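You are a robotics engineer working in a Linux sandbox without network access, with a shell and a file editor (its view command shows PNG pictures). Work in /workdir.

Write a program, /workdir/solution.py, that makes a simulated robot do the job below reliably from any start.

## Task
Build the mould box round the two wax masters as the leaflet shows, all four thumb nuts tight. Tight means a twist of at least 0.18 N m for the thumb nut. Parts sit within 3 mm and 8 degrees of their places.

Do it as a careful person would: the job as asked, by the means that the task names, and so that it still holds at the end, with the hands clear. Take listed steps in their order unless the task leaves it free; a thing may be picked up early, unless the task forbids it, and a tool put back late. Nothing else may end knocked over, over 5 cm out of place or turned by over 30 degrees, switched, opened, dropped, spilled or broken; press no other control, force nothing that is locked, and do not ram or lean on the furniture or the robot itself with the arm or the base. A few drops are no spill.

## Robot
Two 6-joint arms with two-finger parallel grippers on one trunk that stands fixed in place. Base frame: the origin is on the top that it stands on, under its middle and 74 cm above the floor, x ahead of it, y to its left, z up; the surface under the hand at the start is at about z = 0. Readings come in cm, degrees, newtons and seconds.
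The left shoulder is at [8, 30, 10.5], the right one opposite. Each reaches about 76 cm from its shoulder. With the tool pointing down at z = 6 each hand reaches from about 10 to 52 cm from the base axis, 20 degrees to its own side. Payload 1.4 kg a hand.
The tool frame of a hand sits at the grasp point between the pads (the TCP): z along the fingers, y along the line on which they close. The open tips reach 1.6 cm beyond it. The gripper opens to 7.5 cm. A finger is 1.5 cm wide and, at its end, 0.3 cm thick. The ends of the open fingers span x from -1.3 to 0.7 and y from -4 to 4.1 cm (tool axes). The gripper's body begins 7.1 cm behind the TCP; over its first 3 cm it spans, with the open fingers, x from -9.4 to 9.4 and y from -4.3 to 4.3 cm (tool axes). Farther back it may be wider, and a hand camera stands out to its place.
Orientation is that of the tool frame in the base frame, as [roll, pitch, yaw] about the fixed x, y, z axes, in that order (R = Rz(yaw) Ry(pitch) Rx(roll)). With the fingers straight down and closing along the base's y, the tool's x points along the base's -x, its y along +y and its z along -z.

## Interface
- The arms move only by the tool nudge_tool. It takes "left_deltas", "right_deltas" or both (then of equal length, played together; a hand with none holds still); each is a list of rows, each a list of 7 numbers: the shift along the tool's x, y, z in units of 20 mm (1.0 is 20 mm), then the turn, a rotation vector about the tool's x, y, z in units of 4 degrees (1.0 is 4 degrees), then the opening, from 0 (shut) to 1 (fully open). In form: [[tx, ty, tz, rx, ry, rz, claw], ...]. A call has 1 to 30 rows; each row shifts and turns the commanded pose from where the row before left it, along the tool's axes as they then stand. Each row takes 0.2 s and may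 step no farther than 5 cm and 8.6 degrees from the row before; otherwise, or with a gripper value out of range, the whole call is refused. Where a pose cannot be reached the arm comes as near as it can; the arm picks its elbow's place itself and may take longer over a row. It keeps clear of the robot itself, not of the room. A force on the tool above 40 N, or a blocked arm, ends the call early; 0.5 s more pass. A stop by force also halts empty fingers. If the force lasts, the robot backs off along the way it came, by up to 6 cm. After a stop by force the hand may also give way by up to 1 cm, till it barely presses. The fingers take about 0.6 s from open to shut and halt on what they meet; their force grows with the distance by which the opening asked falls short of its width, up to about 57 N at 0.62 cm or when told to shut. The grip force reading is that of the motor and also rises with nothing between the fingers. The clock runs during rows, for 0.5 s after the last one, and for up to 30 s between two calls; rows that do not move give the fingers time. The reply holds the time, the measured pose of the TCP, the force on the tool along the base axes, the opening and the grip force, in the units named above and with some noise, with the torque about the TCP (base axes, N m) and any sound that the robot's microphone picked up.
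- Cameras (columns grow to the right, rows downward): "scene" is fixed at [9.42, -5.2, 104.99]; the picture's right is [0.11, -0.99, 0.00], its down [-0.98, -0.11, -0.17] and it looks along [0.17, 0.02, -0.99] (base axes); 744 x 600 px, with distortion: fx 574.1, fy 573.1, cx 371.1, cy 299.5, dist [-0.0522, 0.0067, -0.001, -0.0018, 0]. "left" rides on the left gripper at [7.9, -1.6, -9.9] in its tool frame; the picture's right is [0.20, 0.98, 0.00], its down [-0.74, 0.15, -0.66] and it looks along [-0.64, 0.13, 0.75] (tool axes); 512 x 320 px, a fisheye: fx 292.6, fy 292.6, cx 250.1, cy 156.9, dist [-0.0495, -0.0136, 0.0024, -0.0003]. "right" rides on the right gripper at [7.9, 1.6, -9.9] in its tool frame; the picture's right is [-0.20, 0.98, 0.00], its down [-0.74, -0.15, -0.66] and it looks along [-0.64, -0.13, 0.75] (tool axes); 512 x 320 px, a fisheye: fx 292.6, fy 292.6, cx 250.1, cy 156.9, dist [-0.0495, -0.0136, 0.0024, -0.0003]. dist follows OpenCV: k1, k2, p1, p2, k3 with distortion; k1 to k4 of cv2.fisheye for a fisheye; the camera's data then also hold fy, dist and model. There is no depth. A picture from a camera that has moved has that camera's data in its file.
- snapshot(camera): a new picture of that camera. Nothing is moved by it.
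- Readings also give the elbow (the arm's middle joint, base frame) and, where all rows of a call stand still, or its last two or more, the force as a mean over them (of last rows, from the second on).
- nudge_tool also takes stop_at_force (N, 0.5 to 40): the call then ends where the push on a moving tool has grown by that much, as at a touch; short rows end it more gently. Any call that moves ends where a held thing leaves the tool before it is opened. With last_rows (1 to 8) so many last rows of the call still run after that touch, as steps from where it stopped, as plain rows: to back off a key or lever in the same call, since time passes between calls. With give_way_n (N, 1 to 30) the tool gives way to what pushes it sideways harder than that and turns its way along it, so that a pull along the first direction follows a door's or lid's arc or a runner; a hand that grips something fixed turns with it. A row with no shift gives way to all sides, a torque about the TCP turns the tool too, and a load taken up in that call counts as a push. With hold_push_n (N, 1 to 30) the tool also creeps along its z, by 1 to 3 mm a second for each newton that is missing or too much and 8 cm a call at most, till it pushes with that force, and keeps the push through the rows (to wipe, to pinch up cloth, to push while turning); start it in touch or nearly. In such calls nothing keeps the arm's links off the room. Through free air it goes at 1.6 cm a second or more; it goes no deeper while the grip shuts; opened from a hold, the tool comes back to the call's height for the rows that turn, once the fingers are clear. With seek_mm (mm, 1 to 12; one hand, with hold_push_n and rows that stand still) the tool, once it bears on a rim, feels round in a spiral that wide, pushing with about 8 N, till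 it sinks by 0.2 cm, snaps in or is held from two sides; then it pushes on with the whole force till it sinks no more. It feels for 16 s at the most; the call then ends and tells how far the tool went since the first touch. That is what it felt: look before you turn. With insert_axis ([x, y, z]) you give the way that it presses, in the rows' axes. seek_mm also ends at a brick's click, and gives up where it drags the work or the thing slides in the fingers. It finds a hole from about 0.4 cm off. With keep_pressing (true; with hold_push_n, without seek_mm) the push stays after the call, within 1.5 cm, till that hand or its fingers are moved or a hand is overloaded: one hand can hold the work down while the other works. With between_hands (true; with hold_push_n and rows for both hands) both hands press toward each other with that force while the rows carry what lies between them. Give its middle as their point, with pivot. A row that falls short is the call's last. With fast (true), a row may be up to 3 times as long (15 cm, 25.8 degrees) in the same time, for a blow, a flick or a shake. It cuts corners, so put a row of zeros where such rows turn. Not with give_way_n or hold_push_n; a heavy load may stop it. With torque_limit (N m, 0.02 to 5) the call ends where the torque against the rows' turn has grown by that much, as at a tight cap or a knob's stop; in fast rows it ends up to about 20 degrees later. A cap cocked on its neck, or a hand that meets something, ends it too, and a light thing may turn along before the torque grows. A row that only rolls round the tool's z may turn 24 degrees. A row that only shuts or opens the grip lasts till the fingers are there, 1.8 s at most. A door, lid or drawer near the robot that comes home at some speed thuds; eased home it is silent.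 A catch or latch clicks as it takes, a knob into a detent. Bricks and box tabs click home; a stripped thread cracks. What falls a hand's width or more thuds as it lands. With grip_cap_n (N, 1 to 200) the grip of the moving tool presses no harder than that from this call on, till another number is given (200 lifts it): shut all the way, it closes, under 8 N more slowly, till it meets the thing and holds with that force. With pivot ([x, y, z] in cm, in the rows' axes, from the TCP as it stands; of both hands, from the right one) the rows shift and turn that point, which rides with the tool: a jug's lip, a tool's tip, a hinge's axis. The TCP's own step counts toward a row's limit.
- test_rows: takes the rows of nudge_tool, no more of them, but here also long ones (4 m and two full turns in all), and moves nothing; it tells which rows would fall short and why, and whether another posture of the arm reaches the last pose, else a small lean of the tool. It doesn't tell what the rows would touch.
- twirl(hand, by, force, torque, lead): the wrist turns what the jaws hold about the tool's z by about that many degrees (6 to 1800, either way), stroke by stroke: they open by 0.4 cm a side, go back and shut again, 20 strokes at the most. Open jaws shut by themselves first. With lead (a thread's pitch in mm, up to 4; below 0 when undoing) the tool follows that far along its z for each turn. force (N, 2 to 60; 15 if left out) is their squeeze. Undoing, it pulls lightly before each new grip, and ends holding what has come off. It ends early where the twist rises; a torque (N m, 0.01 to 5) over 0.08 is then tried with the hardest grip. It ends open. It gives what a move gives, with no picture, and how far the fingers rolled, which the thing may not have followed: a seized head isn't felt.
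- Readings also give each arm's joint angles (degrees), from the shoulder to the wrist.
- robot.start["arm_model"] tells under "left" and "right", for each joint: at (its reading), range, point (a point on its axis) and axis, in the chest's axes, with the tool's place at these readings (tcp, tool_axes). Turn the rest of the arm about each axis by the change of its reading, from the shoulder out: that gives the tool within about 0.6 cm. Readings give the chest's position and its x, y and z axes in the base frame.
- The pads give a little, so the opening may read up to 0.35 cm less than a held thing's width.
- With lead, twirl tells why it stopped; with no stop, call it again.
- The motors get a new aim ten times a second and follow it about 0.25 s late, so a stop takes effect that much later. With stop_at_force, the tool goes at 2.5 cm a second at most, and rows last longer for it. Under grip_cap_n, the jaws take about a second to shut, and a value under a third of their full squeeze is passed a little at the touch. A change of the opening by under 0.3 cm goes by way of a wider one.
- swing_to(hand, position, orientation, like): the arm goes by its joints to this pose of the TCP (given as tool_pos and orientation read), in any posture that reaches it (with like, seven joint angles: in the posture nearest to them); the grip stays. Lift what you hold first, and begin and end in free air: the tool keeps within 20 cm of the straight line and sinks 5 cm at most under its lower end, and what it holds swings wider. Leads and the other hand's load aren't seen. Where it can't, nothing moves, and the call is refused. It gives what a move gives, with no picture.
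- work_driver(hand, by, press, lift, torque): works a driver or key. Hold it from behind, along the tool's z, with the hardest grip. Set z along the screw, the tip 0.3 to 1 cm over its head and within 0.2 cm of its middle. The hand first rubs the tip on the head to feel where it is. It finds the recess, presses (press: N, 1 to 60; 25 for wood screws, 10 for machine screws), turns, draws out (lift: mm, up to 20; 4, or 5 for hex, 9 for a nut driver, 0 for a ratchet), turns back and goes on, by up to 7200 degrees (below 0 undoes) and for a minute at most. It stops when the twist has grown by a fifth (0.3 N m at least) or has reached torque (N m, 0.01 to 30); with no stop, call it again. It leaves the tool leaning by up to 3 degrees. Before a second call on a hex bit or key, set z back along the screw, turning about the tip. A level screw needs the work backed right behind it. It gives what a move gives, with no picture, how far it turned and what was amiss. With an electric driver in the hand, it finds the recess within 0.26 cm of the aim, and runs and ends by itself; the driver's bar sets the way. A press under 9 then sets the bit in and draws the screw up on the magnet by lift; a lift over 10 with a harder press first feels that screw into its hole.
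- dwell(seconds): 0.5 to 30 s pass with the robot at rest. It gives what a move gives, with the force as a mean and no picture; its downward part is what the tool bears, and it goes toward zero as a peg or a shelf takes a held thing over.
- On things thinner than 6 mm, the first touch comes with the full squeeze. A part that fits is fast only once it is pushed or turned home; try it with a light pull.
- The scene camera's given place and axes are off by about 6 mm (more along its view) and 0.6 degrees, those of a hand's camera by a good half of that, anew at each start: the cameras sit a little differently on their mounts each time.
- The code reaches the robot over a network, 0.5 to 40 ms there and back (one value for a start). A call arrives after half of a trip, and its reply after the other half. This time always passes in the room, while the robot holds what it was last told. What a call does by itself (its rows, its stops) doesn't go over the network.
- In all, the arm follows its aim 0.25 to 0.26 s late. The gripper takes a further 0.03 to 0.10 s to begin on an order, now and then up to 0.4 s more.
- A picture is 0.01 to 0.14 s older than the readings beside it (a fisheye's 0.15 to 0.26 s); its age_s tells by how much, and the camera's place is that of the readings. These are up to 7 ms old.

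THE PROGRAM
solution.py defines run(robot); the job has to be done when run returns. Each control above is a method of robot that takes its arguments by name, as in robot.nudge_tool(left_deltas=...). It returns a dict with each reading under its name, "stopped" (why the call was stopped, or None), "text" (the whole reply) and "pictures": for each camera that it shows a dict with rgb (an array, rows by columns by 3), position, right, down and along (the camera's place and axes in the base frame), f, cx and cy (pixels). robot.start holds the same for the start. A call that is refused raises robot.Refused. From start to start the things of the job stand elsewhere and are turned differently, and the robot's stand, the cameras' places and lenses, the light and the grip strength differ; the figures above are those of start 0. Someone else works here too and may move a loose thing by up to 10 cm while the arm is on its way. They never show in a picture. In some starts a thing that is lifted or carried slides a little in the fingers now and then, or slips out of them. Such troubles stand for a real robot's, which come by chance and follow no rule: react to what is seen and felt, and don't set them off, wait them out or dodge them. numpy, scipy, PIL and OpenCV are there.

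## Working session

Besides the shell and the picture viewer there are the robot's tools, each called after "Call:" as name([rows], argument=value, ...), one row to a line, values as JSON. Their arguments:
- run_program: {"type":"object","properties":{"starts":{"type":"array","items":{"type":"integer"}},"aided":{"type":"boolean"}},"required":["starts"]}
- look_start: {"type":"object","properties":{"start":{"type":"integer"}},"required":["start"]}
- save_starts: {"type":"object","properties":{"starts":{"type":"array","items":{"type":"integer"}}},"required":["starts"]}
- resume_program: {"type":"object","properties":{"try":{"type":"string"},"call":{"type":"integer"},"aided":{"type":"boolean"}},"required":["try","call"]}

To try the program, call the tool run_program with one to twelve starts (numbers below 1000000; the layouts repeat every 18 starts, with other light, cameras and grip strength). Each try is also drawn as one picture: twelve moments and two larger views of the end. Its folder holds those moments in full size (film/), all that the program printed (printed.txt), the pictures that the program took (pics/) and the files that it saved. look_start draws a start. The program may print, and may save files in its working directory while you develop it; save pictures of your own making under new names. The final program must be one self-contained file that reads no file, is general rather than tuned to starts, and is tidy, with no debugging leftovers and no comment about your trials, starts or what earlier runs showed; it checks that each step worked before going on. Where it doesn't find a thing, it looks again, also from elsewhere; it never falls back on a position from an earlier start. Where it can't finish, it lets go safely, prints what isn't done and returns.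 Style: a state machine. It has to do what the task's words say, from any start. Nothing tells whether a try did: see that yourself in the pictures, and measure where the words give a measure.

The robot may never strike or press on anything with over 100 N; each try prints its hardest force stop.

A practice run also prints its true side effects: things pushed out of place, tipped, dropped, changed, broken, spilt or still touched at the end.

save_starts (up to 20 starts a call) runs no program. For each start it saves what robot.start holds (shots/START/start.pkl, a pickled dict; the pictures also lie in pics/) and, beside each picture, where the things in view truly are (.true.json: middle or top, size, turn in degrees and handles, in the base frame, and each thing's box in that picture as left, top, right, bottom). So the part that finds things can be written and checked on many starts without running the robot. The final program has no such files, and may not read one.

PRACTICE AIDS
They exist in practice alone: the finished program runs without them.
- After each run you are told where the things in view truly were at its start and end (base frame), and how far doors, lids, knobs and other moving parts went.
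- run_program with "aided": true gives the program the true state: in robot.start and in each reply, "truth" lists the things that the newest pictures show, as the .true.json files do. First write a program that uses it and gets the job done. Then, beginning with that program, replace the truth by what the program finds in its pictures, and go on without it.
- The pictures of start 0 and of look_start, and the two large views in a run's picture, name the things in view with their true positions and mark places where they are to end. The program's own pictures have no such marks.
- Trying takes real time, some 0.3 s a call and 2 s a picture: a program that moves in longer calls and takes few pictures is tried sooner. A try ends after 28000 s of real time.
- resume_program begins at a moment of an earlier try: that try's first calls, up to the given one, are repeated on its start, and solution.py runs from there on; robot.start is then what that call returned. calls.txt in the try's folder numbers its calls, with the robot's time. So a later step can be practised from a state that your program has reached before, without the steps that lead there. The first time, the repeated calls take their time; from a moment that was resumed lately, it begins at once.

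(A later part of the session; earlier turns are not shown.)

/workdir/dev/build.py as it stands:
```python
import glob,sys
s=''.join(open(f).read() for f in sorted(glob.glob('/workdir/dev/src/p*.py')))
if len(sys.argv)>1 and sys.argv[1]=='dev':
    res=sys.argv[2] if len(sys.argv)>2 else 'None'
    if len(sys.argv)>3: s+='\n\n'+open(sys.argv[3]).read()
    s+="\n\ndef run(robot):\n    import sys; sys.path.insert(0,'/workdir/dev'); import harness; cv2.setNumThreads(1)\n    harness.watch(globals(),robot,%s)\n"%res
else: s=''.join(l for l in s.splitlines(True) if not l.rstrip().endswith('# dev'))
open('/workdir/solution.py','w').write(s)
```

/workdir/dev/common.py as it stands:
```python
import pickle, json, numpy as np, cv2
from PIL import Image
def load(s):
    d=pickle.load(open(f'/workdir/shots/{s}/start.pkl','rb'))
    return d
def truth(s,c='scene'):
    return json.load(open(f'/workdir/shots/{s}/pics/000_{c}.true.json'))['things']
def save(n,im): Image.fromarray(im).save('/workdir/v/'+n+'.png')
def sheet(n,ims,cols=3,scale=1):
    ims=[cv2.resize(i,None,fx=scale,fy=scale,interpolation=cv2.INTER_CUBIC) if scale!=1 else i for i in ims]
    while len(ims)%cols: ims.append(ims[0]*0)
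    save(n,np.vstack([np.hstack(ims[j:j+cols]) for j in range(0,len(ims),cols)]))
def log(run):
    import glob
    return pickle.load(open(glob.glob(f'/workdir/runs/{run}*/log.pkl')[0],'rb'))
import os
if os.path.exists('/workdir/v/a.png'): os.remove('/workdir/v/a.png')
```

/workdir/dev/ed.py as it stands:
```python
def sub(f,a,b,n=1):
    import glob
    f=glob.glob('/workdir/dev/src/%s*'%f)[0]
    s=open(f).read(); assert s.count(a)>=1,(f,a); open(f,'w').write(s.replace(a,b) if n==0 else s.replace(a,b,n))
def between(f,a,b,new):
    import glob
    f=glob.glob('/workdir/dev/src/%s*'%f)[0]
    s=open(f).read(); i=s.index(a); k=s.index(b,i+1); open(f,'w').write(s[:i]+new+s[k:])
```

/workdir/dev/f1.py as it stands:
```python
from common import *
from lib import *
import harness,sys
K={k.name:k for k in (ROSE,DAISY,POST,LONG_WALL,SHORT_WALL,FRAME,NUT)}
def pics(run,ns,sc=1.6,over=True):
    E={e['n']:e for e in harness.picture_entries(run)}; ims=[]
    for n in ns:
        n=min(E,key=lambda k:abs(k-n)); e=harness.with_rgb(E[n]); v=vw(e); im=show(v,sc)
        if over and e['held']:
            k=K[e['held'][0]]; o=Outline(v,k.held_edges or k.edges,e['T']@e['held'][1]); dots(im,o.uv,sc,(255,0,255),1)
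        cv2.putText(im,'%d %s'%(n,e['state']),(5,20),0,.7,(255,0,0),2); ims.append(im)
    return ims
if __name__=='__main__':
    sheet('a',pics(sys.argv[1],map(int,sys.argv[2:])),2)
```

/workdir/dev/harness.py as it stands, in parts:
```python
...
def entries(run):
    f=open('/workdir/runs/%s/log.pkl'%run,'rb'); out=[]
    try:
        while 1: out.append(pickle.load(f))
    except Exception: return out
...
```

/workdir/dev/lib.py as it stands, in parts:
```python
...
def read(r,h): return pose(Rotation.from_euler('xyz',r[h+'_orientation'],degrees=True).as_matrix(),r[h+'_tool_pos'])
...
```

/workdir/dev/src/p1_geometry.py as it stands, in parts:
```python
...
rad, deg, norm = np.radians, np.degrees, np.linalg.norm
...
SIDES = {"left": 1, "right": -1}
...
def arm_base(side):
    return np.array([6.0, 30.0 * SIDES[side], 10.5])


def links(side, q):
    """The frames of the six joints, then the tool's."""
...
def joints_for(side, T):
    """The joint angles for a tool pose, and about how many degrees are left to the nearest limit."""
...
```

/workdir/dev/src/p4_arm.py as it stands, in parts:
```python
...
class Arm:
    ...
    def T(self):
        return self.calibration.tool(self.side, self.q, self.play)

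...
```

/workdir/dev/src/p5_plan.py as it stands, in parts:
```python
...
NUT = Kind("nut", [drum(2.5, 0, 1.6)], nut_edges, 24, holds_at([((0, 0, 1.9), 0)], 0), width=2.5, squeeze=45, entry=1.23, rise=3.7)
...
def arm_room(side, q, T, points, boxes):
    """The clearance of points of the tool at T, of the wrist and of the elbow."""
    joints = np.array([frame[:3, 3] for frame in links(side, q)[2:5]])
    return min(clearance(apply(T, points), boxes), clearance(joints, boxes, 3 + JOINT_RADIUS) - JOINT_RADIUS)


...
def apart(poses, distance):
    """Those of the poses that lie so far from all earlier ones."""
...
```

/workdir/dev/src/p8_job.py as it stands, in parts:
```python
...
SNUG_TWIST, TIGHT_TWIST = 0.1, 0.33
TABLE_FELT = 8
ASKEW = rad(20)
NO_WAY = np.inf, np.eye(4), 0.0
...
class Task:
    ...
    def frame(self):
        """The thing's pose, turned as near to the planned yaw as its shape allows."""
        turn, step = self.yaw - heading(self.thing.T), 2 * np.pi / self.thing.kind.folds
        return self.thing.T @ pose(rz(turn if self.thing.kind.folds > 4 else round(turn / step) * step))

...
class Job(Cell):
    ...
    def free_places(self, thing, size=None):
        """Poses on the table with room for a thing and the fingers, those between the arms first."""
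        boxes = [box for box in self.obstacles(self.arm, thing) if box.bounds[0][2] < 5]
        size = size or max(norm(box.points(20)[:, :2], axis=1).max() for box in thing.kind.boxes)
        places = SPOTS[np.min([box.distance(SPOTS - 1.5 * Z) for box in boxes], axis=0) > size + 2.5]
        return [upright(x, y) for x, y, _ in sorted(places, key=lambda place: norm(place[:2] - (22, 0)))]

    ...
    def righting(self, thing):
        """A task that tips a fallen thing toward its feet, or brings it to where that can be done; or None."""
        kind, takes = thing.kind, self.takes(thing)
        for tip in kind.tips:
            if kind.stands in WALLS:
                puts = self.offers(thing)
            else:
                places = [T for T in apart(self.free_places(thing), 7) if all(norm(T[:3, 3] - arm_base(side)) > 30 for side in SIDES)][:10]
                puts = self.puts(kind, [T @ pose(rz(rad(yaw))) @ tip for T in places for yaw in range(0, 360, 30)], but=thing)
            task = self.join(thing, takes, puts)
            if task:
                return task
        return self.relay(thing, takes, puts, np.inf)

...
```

Call:
run_program(starts=[4,14], aided=true)

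```text
start 4: the program ran to its end; ended at 931 s after 393 calls; force stops 0; side effects: none; picture: runs/032_start4/film.png
truly, at the start (base frame, cm): red master rose middle [49.8, 18.3, 1.3], turned -164.0 degrees; grooved post middle [22.7, -17.7, 2.3], turned -2.0 degrees; grooved post middle [19.6, 36.8, 2.3], turned -25.0 degrees; grooved post middle [35.3, 18.5, 2.3], turned -132.0 degrees; grooved post middle [35.2, 28.4, 2.3], turned -76.0 degrees; long amber wall middle [33.8, -34.8, 3.0], turned -96.0 degrees; long amber wall middle [29.6, -34.3, 3.0], turned -96.0 degrees; short amber wall middle [25.4, -33.8, 3.0], turned -96.0 degrees; short amber wall middle [21.2, -33.4, 3.0], turned -96.0 degrees; blue top frame middle [47.6, -4.3, 1.6], turned -89.0 degrees; thumb nut middle [26.1, 7.2, 0.8], turned 125.0 degrees; thumb nut middle [31.2, 23.3, 0.8], turned -165.0 degrees; thumb nut middle [45.8, 8.2, 0.8], turned 39.0 degrees; thumb nut middle [19.7, 8.4, 0.8], turned 172.0 degrees; wall rest middle [27.5, -34.1, 0.9], turned -96.0 degrees; mould box plate middle [32.5, -5.5, 4.1], turned -90.0 degrees
truly, at the end (base frame, cm): red master rose middle [49.8, 18.3, 1.3], turned -164.0 degrees; yellow master daisy middle [19.2, -10.8, 1.1], turned -150.0 degrees; grooved post middle [41.8, -36.9, 2.3], turned -90.0 degrees; grooved post middle [19.6, 36.8, 2.3], turned -25.0 degrees; grooved post middle [35.3, 18.5, 2.3], turned -132.0 degrees; grooved post middle [35.2, 28.4, 2.3], turned -76.0 degrees; long amber wall middle [33.8, -34.8, 3.0], turned -96.0 degrees; long amber wall middle [29.6, -34.3, 3.0], turned -96.0 degrees; short amber wall middle [25.4, -33.8, 3.0], turned -96.0 degrees; short amber wall middle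 [21.2, -33.4, 3.0], turned -96.0 degrees; blue top frame middle [47.6, -4.3, 1.6], turned -89.0 degrees; thumb nut middle [26.8, 5.3, 1.3], turned -60.0 degrees; thumb nut middle [31.2, 23.3, 0.8], turned -165.0 degrees; thumb nut middle [28.1, 25.5, 0.8], turned 135.0 degrees; thumb nut middle [41.1, -21.0, 0.8], turned -153.0 degrees; wall rest middle [27.5, -34.1, 0.9], turned -96.0 degrees
carry: injected
carry: injected
carry: injected
approach: the fallen post is not where it was
carry: injected
clock 931 cpu 335 calls 393

start 14: the program ran to its end; ended at 905 s after 386 calls; force stops 0; side effects: none; picture: runs/032_start14/film.png
truly, at the start (base frame, cm): red master rose middle [16.4, -3.3, 1.3], turned -79.0 degrees; yellow master daisy middle [20.8, -13.8, 1.1], turned 31.0 degrees; grooved post middle [16.5, 3.6, 2.3], turned -86.0 degrees; grooved post middle [29.6, 13.6, 2.3], turned -45.0 degrees; grooved post middle [45.7, 26.6, 2.3], turned 112.0 degrees; grooved post middle [22.1, 29.5, 2.3], turned 20.0 degrees; long amber wall middle [43.4, -18.9, 3.0], turned -80.0 degrees; long amber wall middle [39.2, -19.6, 3.0], turned -80.0 degrees; short amber wall middle [35.1, -20.3, 3.0], turned -80.0 degrees; short amber wall middle [30.9, -21.0, 3.0], turned -80.0 degrees; blue top frame middle [47.8, 0.1, 1.6], turned -84.0 degrees; thumb nut middle [27.3, 30.4, 0.8], turned 79.0 degrees; thumb nut middle [37.7, 30.5, 0.8], turned 14.0 degrees; thumb nut middle [7.1, 8.7, 0.8], turned -87.0 degrees; thumb nut middle [47.8, 20.3, 0.8], turned 5.0 degrees; wall rest middle [37.1, -20.0, 0.9], turned -80.0 degrees
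truly, at the end (base frame, cm): red master rose middle [16.4, -3.3, 1.3], turned -79.0 degrees; yellow master daisy middle [20.8, -13.8, 1.1], turned 31.0 degrees; grooved post middle [11.5, 0.4, 2.3], turned 120.0 degrees; grooved post middle [29.9, 13.6, 2.3], turned -47.0 degrees; grooved post middle [38.2, 33.6, 2.3], turned -1.0 degrees; grooved post middle [22.1, 29.5, 2.3], turned 20.0 degrees; long amber wall middle [43.4, -18.9, 3.0], turned -80.0 degrees; long amber wall middle [39.2, -19.6, 3.0], turned -80.0 degrees; short amber wall middle [35.1, -20.3, 3.0], turned -80.0 degrees; short amber wall middle [30.9, -21.0, 3.0], turned -80.0 degrees; blue top frame middle [47.8, 0.1, 1.6], turned -84.0 degrees; thumb nut middle [44.6, -32.1, 0.8], turned -30.0 degrees; thumb nut middle [44.4, 13.0, 0.8], turned -14.0 degrees; thumb nut middle [9.6, 11.0, 0.8], turned -96.0 degrees; thumb nut middle [48.5, 23.6, 0.8], turned 165.0 degrees; frame rest middle [47.8, 0.1, 0.6], turned -84.0 degrees
carry: injected
carry: injected
carry: injected
carry: there is no free way
carry: injected
clock 905 cpu 274 calls 386
```

```bash
cd /workdir/runs; for s in 4 14; do grep -E "TROUBLE|DROP|RETRY|SLID|PLACED|task|offer|STANDING|>>" 032_start$s/trace.txt | cut -c1-130; echo; done
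```

```text
66 task nut [19.56  7.99  0.  ] right cost 2.6 tilt 0 [ 4.  -6.   7.7] sweep 230 lean 0 seat
86 DROP nut [17.    4.    8.46]
86 TROUBLE injected
92 STANDING or left nut []
92 task nut [16.73  6.35 -0.02] right cost 2.1 tilt 0 [-4.  -6.   7.7] sweep 230 lean 0 seat
106 DROP nut [17. -2.  8.]
106 TROUBLE injected
112 STANDING or left nut []
112 task post [ 22.44 -18.31  -0.01] right cost 1.8 tilt 10 [-4.  -6.   1.6] sweep 0 lean 0 seat
127 DROP post [ 41.   -23.     7.97]
127 TROUBLE injected
133 task fallen post [ 38.96 -21.83  -0.03] right cost 5.1 tilt 40 [  9.82 -13.29   2.25] sweep 0 lean 90 RELAY
136 TROUBLE the fallen post is not where it was
138 task fallen post [ 39.05 -27.43   0.01] right cost 4.4 tilt 40 [ 18.82 -13.23   2.25] sweep 0 lean 90 RELAY
156 STANDING or left post []
156 task nut [16.21 -0.99 -0.01] right cost 2.0 tilt 0 [-4.  -6.   7.7] sweep 230 lean 0 seat
171 DROP nut [17.   -2.    7.41]
171 TROUBLE injected
177 STANDING or left nut []
177 task nut [18.01  0.01 -0.01] right cost 2.0 tilt 0 [-4.  -6.   7.7] sweep 230 lean 0 seat
187 TROUBLE there is no free way
193 DROP nut [ 41.   -23.     5.74]
193 TROUBLE injected
199 STANDING or left nut []
199 task post [ 50.48 -19.85  -0.02] right cost 2.2 tilt 19 [-4.  -6.   1.6] sweep 0 lean 0 seat
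215 DROP post [ 47.   -29.     6.66]
215 TROUBLE injected
221 task fallen post [ 47.58 -29.41  -0.01] right cost 4.8 tilt 40 [ 15.82 -13.25   2.25] sweep 0 lean 90 RELAY
239 STANDING or left post []
239 task nut [25.89  6.86 -0.01] right cost 2.4 tilt 0 [ 4.  -6.   7.7] sweep 230 lean 0 seat
254 DROP nut [29.   10.    7.16]
254 TROUBLE injected
260 STANDING or left nut []
260 task nut [31.35 10.74 -0.02] right cost 2.6 tilt 0 [ 4.  -6.   7.7] sweep 230 lean 0 seat
276 DROP nut [32.   10.    8.58]
276 TROUBLE injected
282 task fallen nut [34.49  4.67 -0.01] left cost 4.9 tilt 44 [-5.88 13.3   1.25] sweep 0 lean 83 RELAY
287 TROUBLE the fallen nut is not where it was
289 STANDING or left nut []
289 task post [ 47.41 -19.93   0.  ] right cost 2.0 tilt 10 [ 4.  -6.   1.6] sweep 0 lean 0 seat
301 TROUBLE there is no free way
307 DROP post [ 47.   -29.     5.33]
307 TROUBLE injected
313 task fallen post [ 45.61 -29.21  -0.02] right cost 5.2 tilt 44 [  9.02 -32.95   2.25] sweep 0 lean 90 RELAY
331 STANDING or left post []
331 task nut [34.19  5.33 -0.02] right cost 2.4 tilt 0 [ 4.  -6.   7.7] sweep 230 lean 0 seat
335 TROUBLE the nut is not where it was
337 task fallen nut [34.54  4.53  0.01] left cost 8.6 tilt 44 [-5.88 13.3   1.25] sweep 0 lean 83 RELAY
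357 task fallen nut [26.05  6.66  0.  ] left cost 5.5 tilt 32 [21.73 12.63  0.89] sweep 0 lean 76 RELAY
361 TROUBLE the fallen nut is not where it was
366 task nut [45.82  7.7  -0.01] left cost 2.7 tilt 10 [-4.   6.   7.7] sweep 190 lean 0 seat
378 TROUBLE there is no free way
384 DROP nut [23.   22.    5.95]
384 TROUBLE injected
390 task fallen nut [28.25 25.18 -0.  ] left cost 4.4 tilt 44 [ 8.54 30.62  1.25] sweep 0 lean 83 RELAY

76 task nut [27.27 30.58 -0.01] left cost 2.0 tilt 0 [-4.   6.   7.7] sweep 239 lean 0 seat
93 DROP nut [23.  19.   8.5]
93 TROUBLE injected
99 task fallen nut [16.43 15.15  0.01] right cost 4.2 tilt 44 [  2.76 -30.86   1.25] sweep 0 lean 83 RELAY
118 task fallen nut [ 34.89 -32.18   0.  ] right cost 2.7 tilt 0 [-12.3   10.59   0.  ] sweep 0 lean 0 RELAY
129 SLID
135 task fallen nut [19.98 10.06  0.  ] right cost 4.1 tilt 40 [ 13.01 -31.37   0.99] sweep 0 lean 83 RELAY
156 STANDING or left nut []
156 task nut [6.78 8.83 0.01] right cost 2.2 tilt 0 [-4.  -6.   7.7] sweep 239 lean 0 seat
175 DROP nut [11.   10.    5.34]
175 TROUBLE injected
181 STANDING or left nut []
181 task post [16.39  3.39  0.05] right cost 1.8 tilt 10 [-4.  -6.   1.6] sweep 0 lean 0 seat
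198 DROP post [17.    7.    8.39]
198 TROUBLE injected
204 task fallen post [20.64  9.47  0.  ] left cost 5.4 tilt 44 [-22.24   1.03   2.25] sweep 0 lean 90 RELAY
217   >> the left forearm leant on something, up to 7 N
219 STANDING or left post []
219 task nut [37.73 30.58 -0.01] left cost 2.0 tilt 0 [-4.   6.   7.7] sweep 239 lean 0 seat
228 TROUBLE there is no free way
234 DROP nut [23.   19.    6.75]
234 TROUBLE injected
240 STANDING or left nut []
240 task nut [22.79 19.83 -0.01] left cost 2.1 tilt 0 [-4.   6.   7.7] sweep 239 lean 0 seat
255 DROP nut [20.   13.    8.25]
255 TROUBLE injected
261 task fallen nut [26.86 11.57 -0.02] left cost 4.7 tilt 44 [ 5.67 31.09  1.25] sweep 0 lean 83 RELAY
279 task fallen nut [37.92 31.2   0.  ] left cost 4.1 tilt 40 [12.78 13.    0.99] sweep 0 lean 83 RELAY
297 STANDING or left nut []
297 task post [45.48 26.74  0.03] left cost 1.8 tilt 10 [-4.   6.   1.6] sweep 0 lean 0 seat
312 DROP post [38.   19.    7.12]
312 TROUBLE injected
322 task fallen post [36.09 18.82 -0.02] left cost 5.1 tilt 36 [ 5.67 35.71  2.23] sweep 0 lean 83 RELAY
336 STANDING or left post []
336 task nut [47.92 20.41  0.01] left cost 2.3 tilt 0 [-4.   6.   7.7] sweep 239 lean 0 seat
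350 DROP nut [38.   19.    7.75]
350 TROUBLE injected
356 task fallen nut [38.17 18.27 -0.01] left cost 2.9 tilt 32 [18.76 13.02  0.89] sweep 0 lean 76 RELAY
371 STANDING or left nut []
371 task nut [50.28 12.99  0.  ] left cost 2.6 tilt 0 [-4.   6.   7.7] sweep 239 lean 0 seat
386 DROP nut [47.   22.    6.02]
386 TROUBLE injected
```

```bash
cd /workdir/dev; awk '$1>=276 && $1<=289 || $1>=331 && $1<=368' /workdir/runs/032_start4/trace.txt | cut -c1-150; cat > j1.py <<'E'
import sys
from lib import *
import harness
for run in sys.argv[1:]:
  E=harness.entries(run)
  for e in E:
    r=e['r']
    if e['call']!='snapshot' and 'leant' in r['text']:
        for h in SIDES:
            if ('the %s '%h in r['text']):
                q=joints_for(h,read(r,h))[0]; F=links(h,q)
                print(run[4:],e['n'],e['state'][:5],h[0],deg(q).round(),F[2][:3,3].round(),F[3][:3,3].round(),F[4][:3,3].round(),F[6][:3,3].round(), {k:b[:3,3].round() for k,b in e['before'].items()})
E
python3 j1.py 032_start14; awk '$1>=204 && $1<=219' /workdir/runs/032_start14/trace.txt | cut -c1-150; cat src/p6*
```

```text
276 DROP nut [32.   10.    8.58]
276 TROUBLE injected
276 == recover 618
279 == choose 621
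279 == search 621
282 == choose 626
282 task fallen nut [34.49  4.67 -0.01] left cost 4.9 tilt 44 [-5.88 13.3   1.25] sweep 0 lean 83 RELAY
282 == approach 626
287 TROUBLE the fallen nut is not where it was
287 == recover 646
289 == choose 649
289 STANDING or left nut []
289 task post [ 47.41 -19.93   0.  ] right cost 2.0 tilt 10 [ 4.  -6.   1.6] sweep 0 lean 0 seat
289 == approach 649
331 == choose 736
331 STANDING or left post []
331 task nut [34.19  5.33 -0.02] right cost 2.4 tilt 0 [ 4.  -6.   7.7] sweep 230 lean 0 seat
331 == approach 736
335 TROUBLE the nut is not where it was
335 == recover 752
337 == choose 758
337 task fallen nut [34.54  4.53  0.01] left cost 8.6 tilt 44 [-5.88 13.3   1.25] sweep 0 lean 83 RELAY
337 == approach 758
342 locate 0.83 share 1.00 level 0.18 z -0.20 lean 0.1 [ 0.08 -0.3  -0.13]
342 == grip 777
346 locate 0.76 share 1.00 level 0.17 z 0.12 lean 0.1 [-0.16  0.26  0.32]
349 gap 2.39 off [ 0.1  -0.07 -0.17]
349 == lift 787
351   in hand 0.85 share 0.59 [ 0.01 -0.    0.09] [ 0.08  0.26 -0.06] gap 2.39
351   in hand 0.84 share 0.62 [0.05 0.   0.09] [ 0.07  2.17 -0.07] gap 2.39
351 == carry 790
352 == set_down 796
353   in hand 0.80 share 0.62 [ 0.01 -0.    0.1 ] [ 0.07  0.3  -0.06] gap 2.39
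353   in hand 0.89 share 0.62 [-0.   -0.01  0.17] [ 0.14  1.86 -0.11] gap 2.39
355    at [ 0.1  -0.14  0.22] lean 83.6 [0.9, -0.1, 2.6] gap 2.39
357 == choose 802
357 task fallen nut [26.05  6.66  0.  ] left cost 5.5 tilt 32 [21.73 12.63  0.89] sweep 0 lean 76 RELAY
357 == approach 802
361 locate 0.33 share 1.00 level 0.23 z -0.03 lean 0.0 [ 0.53 -1.24 -0.03]
361 TROUBLE the fallen nut is not where it was
361 == recover 819
363 == choose 823
363 == search 823
366 == choose 828
366 task nut [45.82  7.7  -0.01] left cost 2.7 tilt 10 [-4.   6.   7.7] sweep 190 lean 0 seat
366 == approach 828
start14 217 set_d l [-48.  19.  36.  45. -48. -74.] [13. 22. 35.] [26.  8. 19.] [25.  9. 12.] [12.  1.  4.] {'left': array([12.,  1.,  4.]), 'right': array([ 24., -33.,  18.])}
204 == choose 456
204 task fallen post [20.64  9.47  0.  ] left cost 5.4 tilt 44 [-22.24   1.03   2.25] sweep 0 lean 90 RELAY
204 == approach 456
208 locate 0.81 share 1.00 level 0.22 z 0.04 lean 0.1 [-0.13 -0.1   0.03]
208 == grip 474
210 locate 0.73 share 0.88 level 0.20 z 0.15 lean 0.1 [-0.02  0.13  0.11]
211 gap 2.11 off [-0.01  0.09 -0.02]
211 == lift 479
213   in hand 0.84 share 0.63 [ 0.05 -0.02  0.01] [-0.06  0.03 -0.22] gap 2.11
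213   in hand 0.85 share 0.63 [ 0.09 -0.02  0.06] [-0.05  1.55 -0.2 ] gap 2.11
213 == carry 481
214 == set_down 487
215   in hand 0.98 share 0.63 [ 0.04 -0.03  0.02] [ 0.05  0.03 -0.3 ] gap 2.11
215   in hand 0.98 share 0.63 [ 0.05 -0.03  0.04] [ 0.06  0.48 -0.3 ] gap 2.11
217   >> the left forearm leant on something, up to 7 N
217    at [ 0.31 -0.37  0.25] lean 89.7 [0.8, 0.6, 7.3] gap 2.11
219 == choose 494
219 STANDING or left post []
219 task nut [37.73 30.58 -0.01] left cost 2.0 tilt 0 [-4.   6.   7.7] sweep 239 lean 0 seat
219 == approach 494


# ======================================================================================
# Finding things on the table
# ======================================================================================

CELL = 0.5
CELLS = np.stack(np.meshgrid(np.arange(2, 68, CELL), np.arange(-56, 62, CELL), [0.0], indexing="ij"), -1)[:, :, 0]
# Kind, its tint, the height of the middle of its patch, and the least and most area of that patch.
PATCHES = [(ROSE, "red", 1.5, 5, 15), (DAISY, "yellow", 1.2, 7.5, 17), (NUT, "yellow", 0.9, 3, 8.5), (POST, "pale", 4.5, 0.9, 9),
           (POST, "slit", 3.0, 0.3, 5)]


def tints(view):
    """Masks of the pixels by their colour beside that of the table."""
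    uv = view.project(CELLS[8:-24:4, 16:-32:4])
    colours = sample(view.colour, uv)[view.shows(uv)]
    colours = colours[np.abs(colours[:, 2] - np.median(colours[:, 2])) < 0.2] if len(colours) else np.zeros((1, 3))
    table = np.median(colours[colours[:, 1] >= np.percentile(colours[:, 1], 60)], axis=0)
    light, green, warm = np.moveaxis(cv2.GaussianBlur(view.colour - table.astype(np.float32), (0, 0), 0.8), -1, 0)
    grey = (green < -0.1) & (np.abs(warm) < 0.25)
    return {"table": (green > -0.1) & (np.abs(warm) < 0.22), "grey": grey, "pale": grey & (light > -0.25),
            "yellow": (green > 0.15) & (warm > 0.5), "red": (green < -0.4) & (warm > 0.2),
            "wood": (green < 0.15) & (green > -0.45) & (warm > 0.3), "blue": warm < -0.35,
            "amber": (warm + 1.2 * green - 0.5 * light > 0.95) & (np.abs(green) < 0.25),
            "slit": (cv2.morphologyEx(light, cv2.MORPH_BLACKHAT, np.ones((9, 9))) > 0.45) & (np.abs(warm) < 0.3)}


def in_sight(view, points, hiders):
    """Which points the view shows, and not too flatly."""
    rays = points - view.T[:3, 3]
    shown = view.shows(view.project(points)) & (-rays[..., 2] > 0.4 * norm(rays, axis=-1))
    shown[shown] = unhidden(points[shown], view.T[:3, 3], hiders)
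    return shown


def from_above(views, tint, z):
    """For each cell at the height z, the share of the views that show this tint there, and of those that show the table."""
    votes = np.zeros((3,) + CELLS.shape[:2])
    for view in views:
        uv, shown = view.project(CELLS + z * Z), in_sight(view, CELLS + z * Z, view.hiders)
        votes += shown * np.array([sample(view.tints[name].astype(np.float32), uv) for name in (tint, "table")] + [shown])
    return votes[:2] / np.maximum(votes[2], 1)


def stencil(inner, outer, yaw):
    """Weights of cells: 1 within a rectangle, and -1 from there to a larger one."""
    reach = np.arange(-int(norm(outer) / 2 / CELL), int(norm(outer) / 2 / CELL) + 1) * CELL
    places = np.abs(np.stack(np.meshgrid(reach, reach, indexing="ij"), -1) @ rz(yaw)[:2, :2])
    inside = [np.clip((np.divide(size, 2) - places) / CELL + 0.5, 0, 1).prod(axis=-1) for size in (inner, outer)]
    return (2 * inside[0] - inside[1]).astype(np.float32)


def find_rectangle(views, tint, z, size, yaws, least, allowed=True):
    """The pose of a rectangle of this tint with the table round it, or None."""
    share, table = from_above(views, tint, z)
    evidence = np.clip(share - 2 * table, -1, 1).astype(np.float32)
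    best = None
    for yaw in rad(yaws):
        weights = stencil(size, np.add(size, 3), yaw)
        score = cv2.filter2D(evidence, -1, weights / np.abs(weights).sum(), borderType=cv2.BORDER_CONSTANT) * allowed
        if score.max() > least:
            best, least = upright(*CELLS.reshape(-1, 3)[score.argmax()], yaw), score.max()
    return best


def left_edge(views):
    """How far the table reaches on the left, where the room's wall stands."""
    grey, table = from_above(views, "grey", 0)
    return CELLS[0, np.argmax(np.cumsum((table - 2 * grey + 0.01)[20:].sum(axis=0) * (CELLS[0, :, 1] > 38))), 1]


def fit_upright(view, kind, T, shift, turn, search):
    """Fits a thing that stands at about T. It is tried at several turns if turn is None."""
    turns = {POST: (0, 30, 60), ROSE: (0, 18, 36, 54)}.get(kind, range(0, 360 // kind.folds, 15)) if turn is None else (0,)
    doubt = spread([shift, shift, 0.1], [0.3, 0.3, turn or 12])
    fits = [fit_edges(view, kind.edges, T @ pose(rz(rad(by))), doubt, search, (5, 3, 2, 2), view.hiders) for by in turns]
    return max(fits, key=lambda fit: fit.agreement)


def sighting(view, kind, fit, floor):
    """A fit as a thing. It counts the more the nearer and the better it was seen."""
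    T = fit.T if floor is None else upright(*fit.T[:3, 3], heading(fit.T))
    return Thing(kind, T, fit.agreement * fit.share / norm(T[:3, 3] - view.T[:3, 3]), floor)


def floor_at(place, floors):
    """The height of the table, or of the box that lies on it there."""
    return max([0.0] + [box.bounds[1][2] for box in floors if box.distance(np.r_[place[:2], box.T[2, 3]]) < 0.3])


def patches(view, tint, z, least, most):
    """The pixels of each patch of a tint that has such an area if it is at the height z."""
    mask = cv2.morphologyEx(view.tints[tint].astype(np.uint8) & view.open, cv2.MORPH_CLOSE, np.ones((5, 5)))
    _, labels, stats, centres = cv2.connectedComponentsWithStats(mask)
    distances = norm(view.on_level(centres, z) - view.T[:3, 3], axis=1)
    areas = stats[:, cv2.CC_STAT_AREA] * (distances / view.focal[0]) ** 2
    return [np.argwhere(labels == k)[:, ::-1] for k in np.flatnonzero((areas > least) & (areas < most) & (distances < 55)) if k]


def footings(view, pixels, z, floors, levels):
    """The poses, on those of the levels that are there, of a thing whose middle shows at the height z in these pixels."""
    places = [(view.on_level(pixels.mean(axis=0), z + level), level) for level in levels]
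    return [upright(*place[:2], level) for place, level in places
            if in_sight(view, place[None], view.hiders)[0] and floor_at(place, floors) == level]


def small_things(view, dropped, floors):
    """The masters, nuts and posts that stand on the table. A part that was dropped may lie anyhow, and on one of the floors."""
    found = []
    for part, tint, z, least, most in PATCHES:
        kinds, levels, slack = [part], [0.0], 1
        if part in dropped:
            kinds, levels, slack = kinds + FALLEN[part], levels + [box.bounds[1][2] for box in floors], 1.5
        for pixels in patches(view, tint, z, least / slack, most * slack):
            fits = [(kind, fit_upright(view, kind, T, 1.0, None, 12 if tint == "slit" else 9), T[2, 3])
                    for T in footings(view, pixels, z, floors, levels) for kind in kinds
                    if all(norm(thing.middle[:2] - T[:2, 3]) > 2 for thing in found)]
            fits = [(kind, fit, level) for kind, fit, level in fits if fit.agreement > (0.7 if level or kind.stands else 0.55) and fit.share > 0.6]
            if fits:
                found.append(sighting(view, *max(fits, key=lambda option: option[1].agreement + option[0].shortfall)))
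    return found


def stray_walls(view, dropped, floors):
    """The dropped walls that stand free, lie flat, or lean on something."""
    found, levels = [], [0.0] + [box.bounds[1][2] for box in floors]
    level, leaning = spread([1, 1, 0.1], [0.3, 0.3, 12]), spread([1, 1, 0.4], [15, 8, 12])
    for pixels in patches(view, "amber", 1, 6, 80) if dropped & set(WALLS) else []:
        way = np.linalg.eigh(np.cov(view.on_level(pixels, 1)[:, :2].T))[1][:, 1]
        turn, guesses = np.arctan2(way[1], way[0]), []
        for wall in dropped & set(WALLS):
            flat, = FALLEN[wall]
            guesses += [(wall, seen_at(flat.edges, flat.tips[0]), T @ pose(rz(turn + rad(by))), level, T[2, 3])
                        for T in footings(view, pixels, 2.2, floors, levels) for by in range(0, 180, 15)]
            for T in footings(view, pixels, 0.3, floors, levels):
                guesses += [(flat, flat.edges, T @ pose(rz(turn)), level, T[2, 3]), (flat, flat.edges, upright(*T[:2, 3], 0.7, turn), leaning, None)]
        fits = [(kind, fit_edges(view, model, T, doubt, search, (12, 8, 5, 3, 2, 2), view.hiders), floor)
                for kind, model, T, doubt, floor in guesses for search in (0, 25)]
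        fits = [(kind, fit, floor) for kind, fit, floor in fits if fit.agreement > 0.8 and fit.share > 0.6]
        if fits:
            found.append(sighting(view, *max(fits, key=lambda option: option[1].agreement - 0.06 * (option[2] is None))))
    return found


def is_gone(view, thing):
    """Whether the view shows plainly that a small thing is no longer there."""
    for kind, tint, z, *_ in PATCHES:
        if kind is thing.kind and norm(thing.place - view.T[:3, 3]) < 40:
            points = thing.place + [(x, y, z) for x, y in product(np.linspace(-1.8, 1.8, 10), repeat=2)]
            return in_sight(view, points, view.hiders).all() and sample(view.tints[tint].astype(np.float32), view.project(points)[None]).sum() < 2
    return False


def best_sighting(views, kind, T):
    """The best that the four nearest views of the place T show of such a thing there; its trust is 0 if that is poor."""
    views = sorted((view for view in views if in_sight(view, T[None, :3, 3] + Z, view.hiders)[0]),
                   key=lambda view: norm(view.T[:3, 3] - T[:3, 3]))[:4]
    fits = [(view, fit_upright(view, kind, T, 0.4, 3, 9)) for view in views]
    return max((sighting(view, kind, fit, T[2, 3]) for view, fit in fits if fit.agreement > 0.45),
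               key=lambda thing: thing.trust, default=Thing(kind, T))


def find_frame(views):
    """The frame, and its rest if it lies on that."""
    T = find_rectangle(views, "blue", 1.5, (14.4, 10.4), range(0, 180, 5), 0.3)
    if T is None:
        return []
    frame = max((best_sighting(views, FRAME, moved(T, z * Z)) for z in (1.2, 0)), key=lambda thing: thing.trust)
    rest = Thing(FRAME_REST, moved(frame.T, -frame.place[2] * Z))
    return [] if not frame.trust else [frame, rest] if frame.place[2] > 0.6 else [frame]


def find_walls(views):
    """The walls' rest and the walls that stand in its slots, the long ones at one end and the short at the other."""
    T = find_rectangle(views, "wood", 0.4, (13, 16.5), np.arange(0, 180, 2.5), 0.5)
    if T is None:
        return []
    slots = list(zip((LONG_WALL, LONG_WALL, SHORT_WALL, SHORT_WALL), (6.3, 2.1, -2.1, -6.3)))
    walls = max(([best_sighting(views, kind, T @ upright(0, end * y, SLOT_FLOOR)) for kind, y in slots] for end in (1, -1)),
                key=lambda walls: sum(wall.trust for wall in walls))
    return [Thing(WALL_REST, T)] + [wall for wall in walls if wall.trust]


SPOTS = CELLS[6:-4:6, 6:-12:6].reshape(-1, 3) + 2 * Z


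@cache
def lookouts(arm):
    """Poses of the open hand to look from: each with its joint angles, and with how well it shows each of the spots."""
    view, sign = arm.view(Shot(arm.side, arm.robot.start["pictures"][arm.side], arm.q, arm.play, FULL_GAP)), SIDES[arm.side]
    view.open = cv2.erode(view.open, np.ones((23, 23)))
    found = []
    for x, y, z, yaw, tilt, roll in product((20, 28, 36), (0, 9, 18, 27, 36), (15, 21), range(-120, 121, 30), (-30, -15, 0, 15), (-15, 0, 15)):
        T = tool_pose((x, sign * y, z), yaw, tilt, roll)
        q, margin = joints_for(arm.side, T)
        if margin > 12:
            view.T = T @ arm.mount
            distances = norm(SPOTS - view.T[:3, 3], axis=1)
            found.append((T, q, in_sight(view, SPOTS, arm_boxes(arm.side, q)[:2]) * np.clip((54 - distances) / 24, 0, 0.85)))
    return [np.array(column, np.float32) for column in zip(*found)]
```

```bash
cd /workdir/dev; python3 f1.py 032_start4 282 287 335 361 366 342
```

```text
(no output)
```

View /workdir/v/a.png

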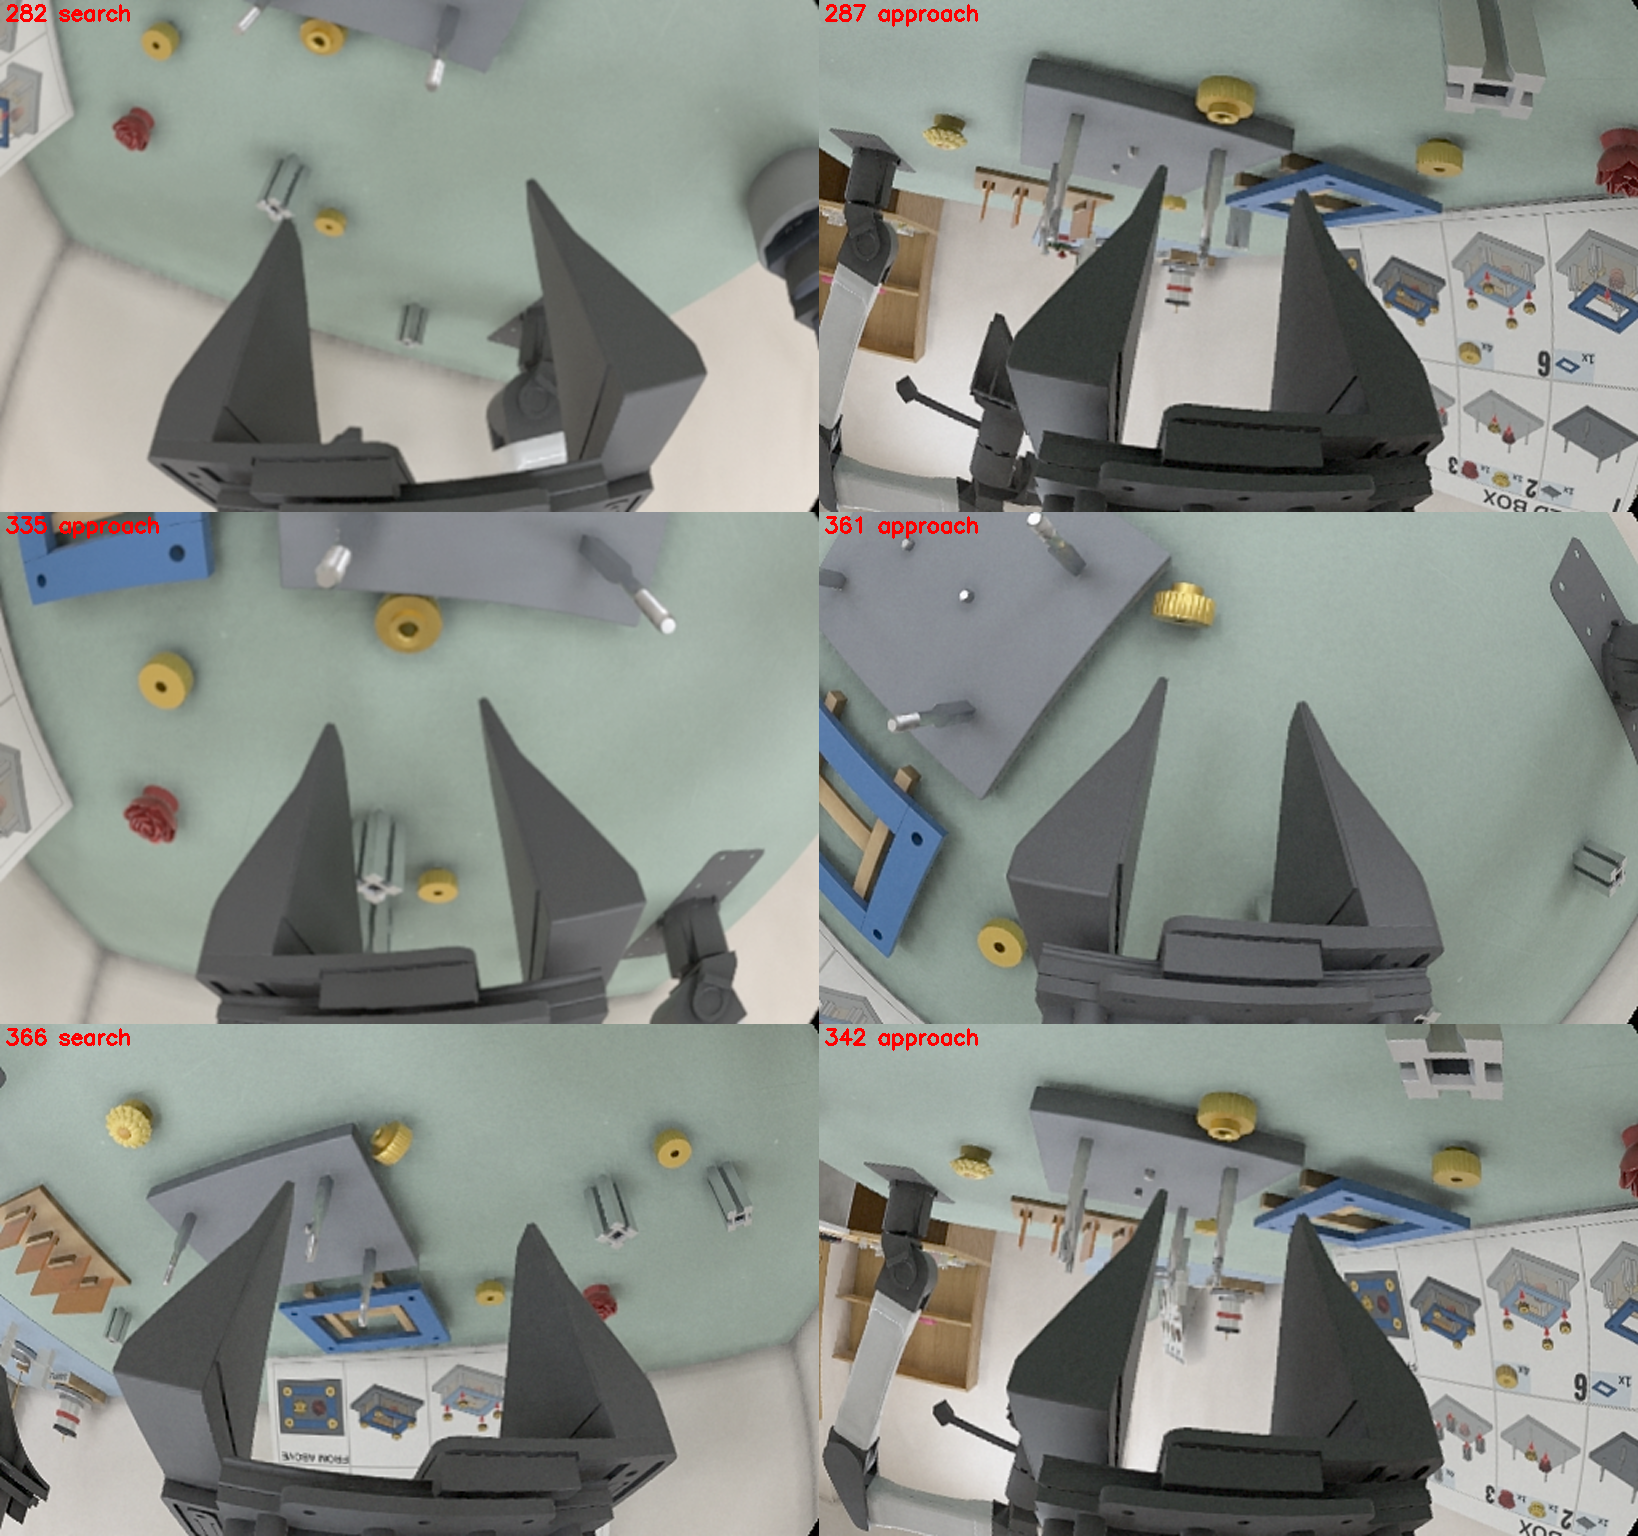

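```bash
cd /workdir/dev; cat > /tmp/e.py <<'E'
from ed import *
sub('p5','''    joints = np.array([frame[:3, 3] for frame in links(side, q)[2:5]])
''','''    joints = np.array([frame[:3, 3] - 1.5 * Z for frame in links(side, q)[2:5]])
''')
sub('p8','''                places = [T for T in apart(self.free_places(thing), 7) if all(norm(T[:3, 3] - arm_base(side)) > 30 for side in SIDES)][:10]
''','''                places = apart(self.free_places(thing, ROLLING_ROOM if kind.stands is NUT else None), 7)
                places = [T for T in places if all(norm(T[:3, 3] - arm_base(side)) > 30 for side in SIDES)][:10]
''')
sub('p8','TABLE_FELT = 8\n','TABLE_FELT, ROLLING_ROOM = 8, 4.5\n')
E
PYTHONPATH=. python3 /tmp/e.py; (timeout 400 python3 i7.py 5 nnp 12 > o1.txt 2>&1 &) ; timeout 400 python3 dry.py 0 13 2>&1 | cut -c1-400 | tail -8; sleep 20; cut -c1-230 o1.txt; pkill -f i7.py; python3 build.py dev None
```

```text
The mould box is built and its nuts are tight.
0 rL10/2.4 dR10/3.1 pR10/1.8 pR19/2.1 pL10/2.3 pL19/2.2 lR10/2.8 lR19/2.6 sR10/2.6 sR10/2.7 fL19/2.6 nR10/2.8() [R0:239] nR0/3.0() [R0:239] nL19/4.0() [L19:140] nL10/3.0*() nL10/2.7() [L10:200] [L10:114] [R0:114] [R0:114] | 1015s 448 calls 86 pics cpu 127
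The mould box is built and its nuts are tight.
13 rL10/2.3 dL10/2.7 pL10/1.8 pL10/1.7 pL10/2.0 pL52/4.2 lR10/2.5 lR19/2.4 sR10/2.8 sR30/3.9 fR30/2.7 nL0/2.4() [L0:239] nL10/2.7() [L0:239] nL10/2.8() [R0:239] nL19/3.9() [L19:140] [L10:114] [L0:114] [L0:114] | 991s 434 calls 82 pics cpu 74
OK  12 fallen nut 0 [21. 22.] | fallen nut:L t10 c2.3 lean 38 [ 5. 16.  0.] ; nut:L t0 c2.0 lean 0 seat | cpu 7
OK  6 fallen nut 2 [39. 12.] | fallen nut:L t44 c3.9 lean 83 [-1. 44.  1.] ; fallen nut:L t10 c2.3 lean 0 [-12.   2.   0.] ; fallen nut:L t40 c4.4 lean 83 [ 1. 16.  1.] ; nut:L t19 c3.6 lean 0 seat | cpu 25
OK  6 fallen post 0 [ 47. -11.] | fallen post:L t36 c5.5 lean 83 [ 2. 36.  2.] ; post:L t10 c2.0 lean 0 seat | cpu 8
OK  15 fallen nut 0 [38. 13.] | fallen nut:L t24 c3.3 lean 38 [-1. 43.  0.] ; nut:L t19 c3.6 lean 0 seat | cpu 9
OK  2 fallen nut 0 [44. 13.] | fallen nut:L t10 c2.6 lean 38 [ 2. 41.  0.] ; nut:R t45 c4.7 lean 0 seat | cpu 9
OK  16 fallen post 0 [51. 33.] | fallen post:L t44 c4.8 lean 90 [ 2. 22.  2.] ; post:L t10 c1.8 lean 0 seat | cpu 4
OK  17 fallen nut 2 [37.  9.] | fallen nut:L t44 c3.9 lean 83 [-4. 18.  1.] ; fallen nut:R t44 c4.6 lean 83 [-2. 18.  1.] ; nut:R t19 c3.6 lean 0 seat | cpu 26
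OK  6 fallen nut 0 [42. 20.] | fallen nut:L t10 c2.6 lean 38 [ 0. 16.  0.] ; nut:L t10 c2.8 lean 0 seat | cpu 9
Not done: post, long wall, long wall, short wall, short wall, frame, nut, nut, nut, nut
BAD 5 fallen post 0 [34.  1.] |  | cpu 38
OK  8 fallen nut 2 [37. 10.] | fallen nut:L t44 c3.9 lean 83 [-4. 18.  1.] ; fallen nut:R t44 c4.5 lean 83 [  3. -34.   1.] ; nut:R t19 c3.6 lean 0 seat | cpu 20
OK  10 fallen nut 0 [46. 25.] | fallen nut:L t10 c2.5 lean 38 [15. 12.  0.] ; nut:R t30 c4.0 lean 0 seat | cpu 9
OK  3 fallen post 0 [30. 17.] | fallen post:L t40 c4.7 lean 90 [13. 24.  2.] ; post:L t10 c1.7 lean 0 seat | cpu 5
```

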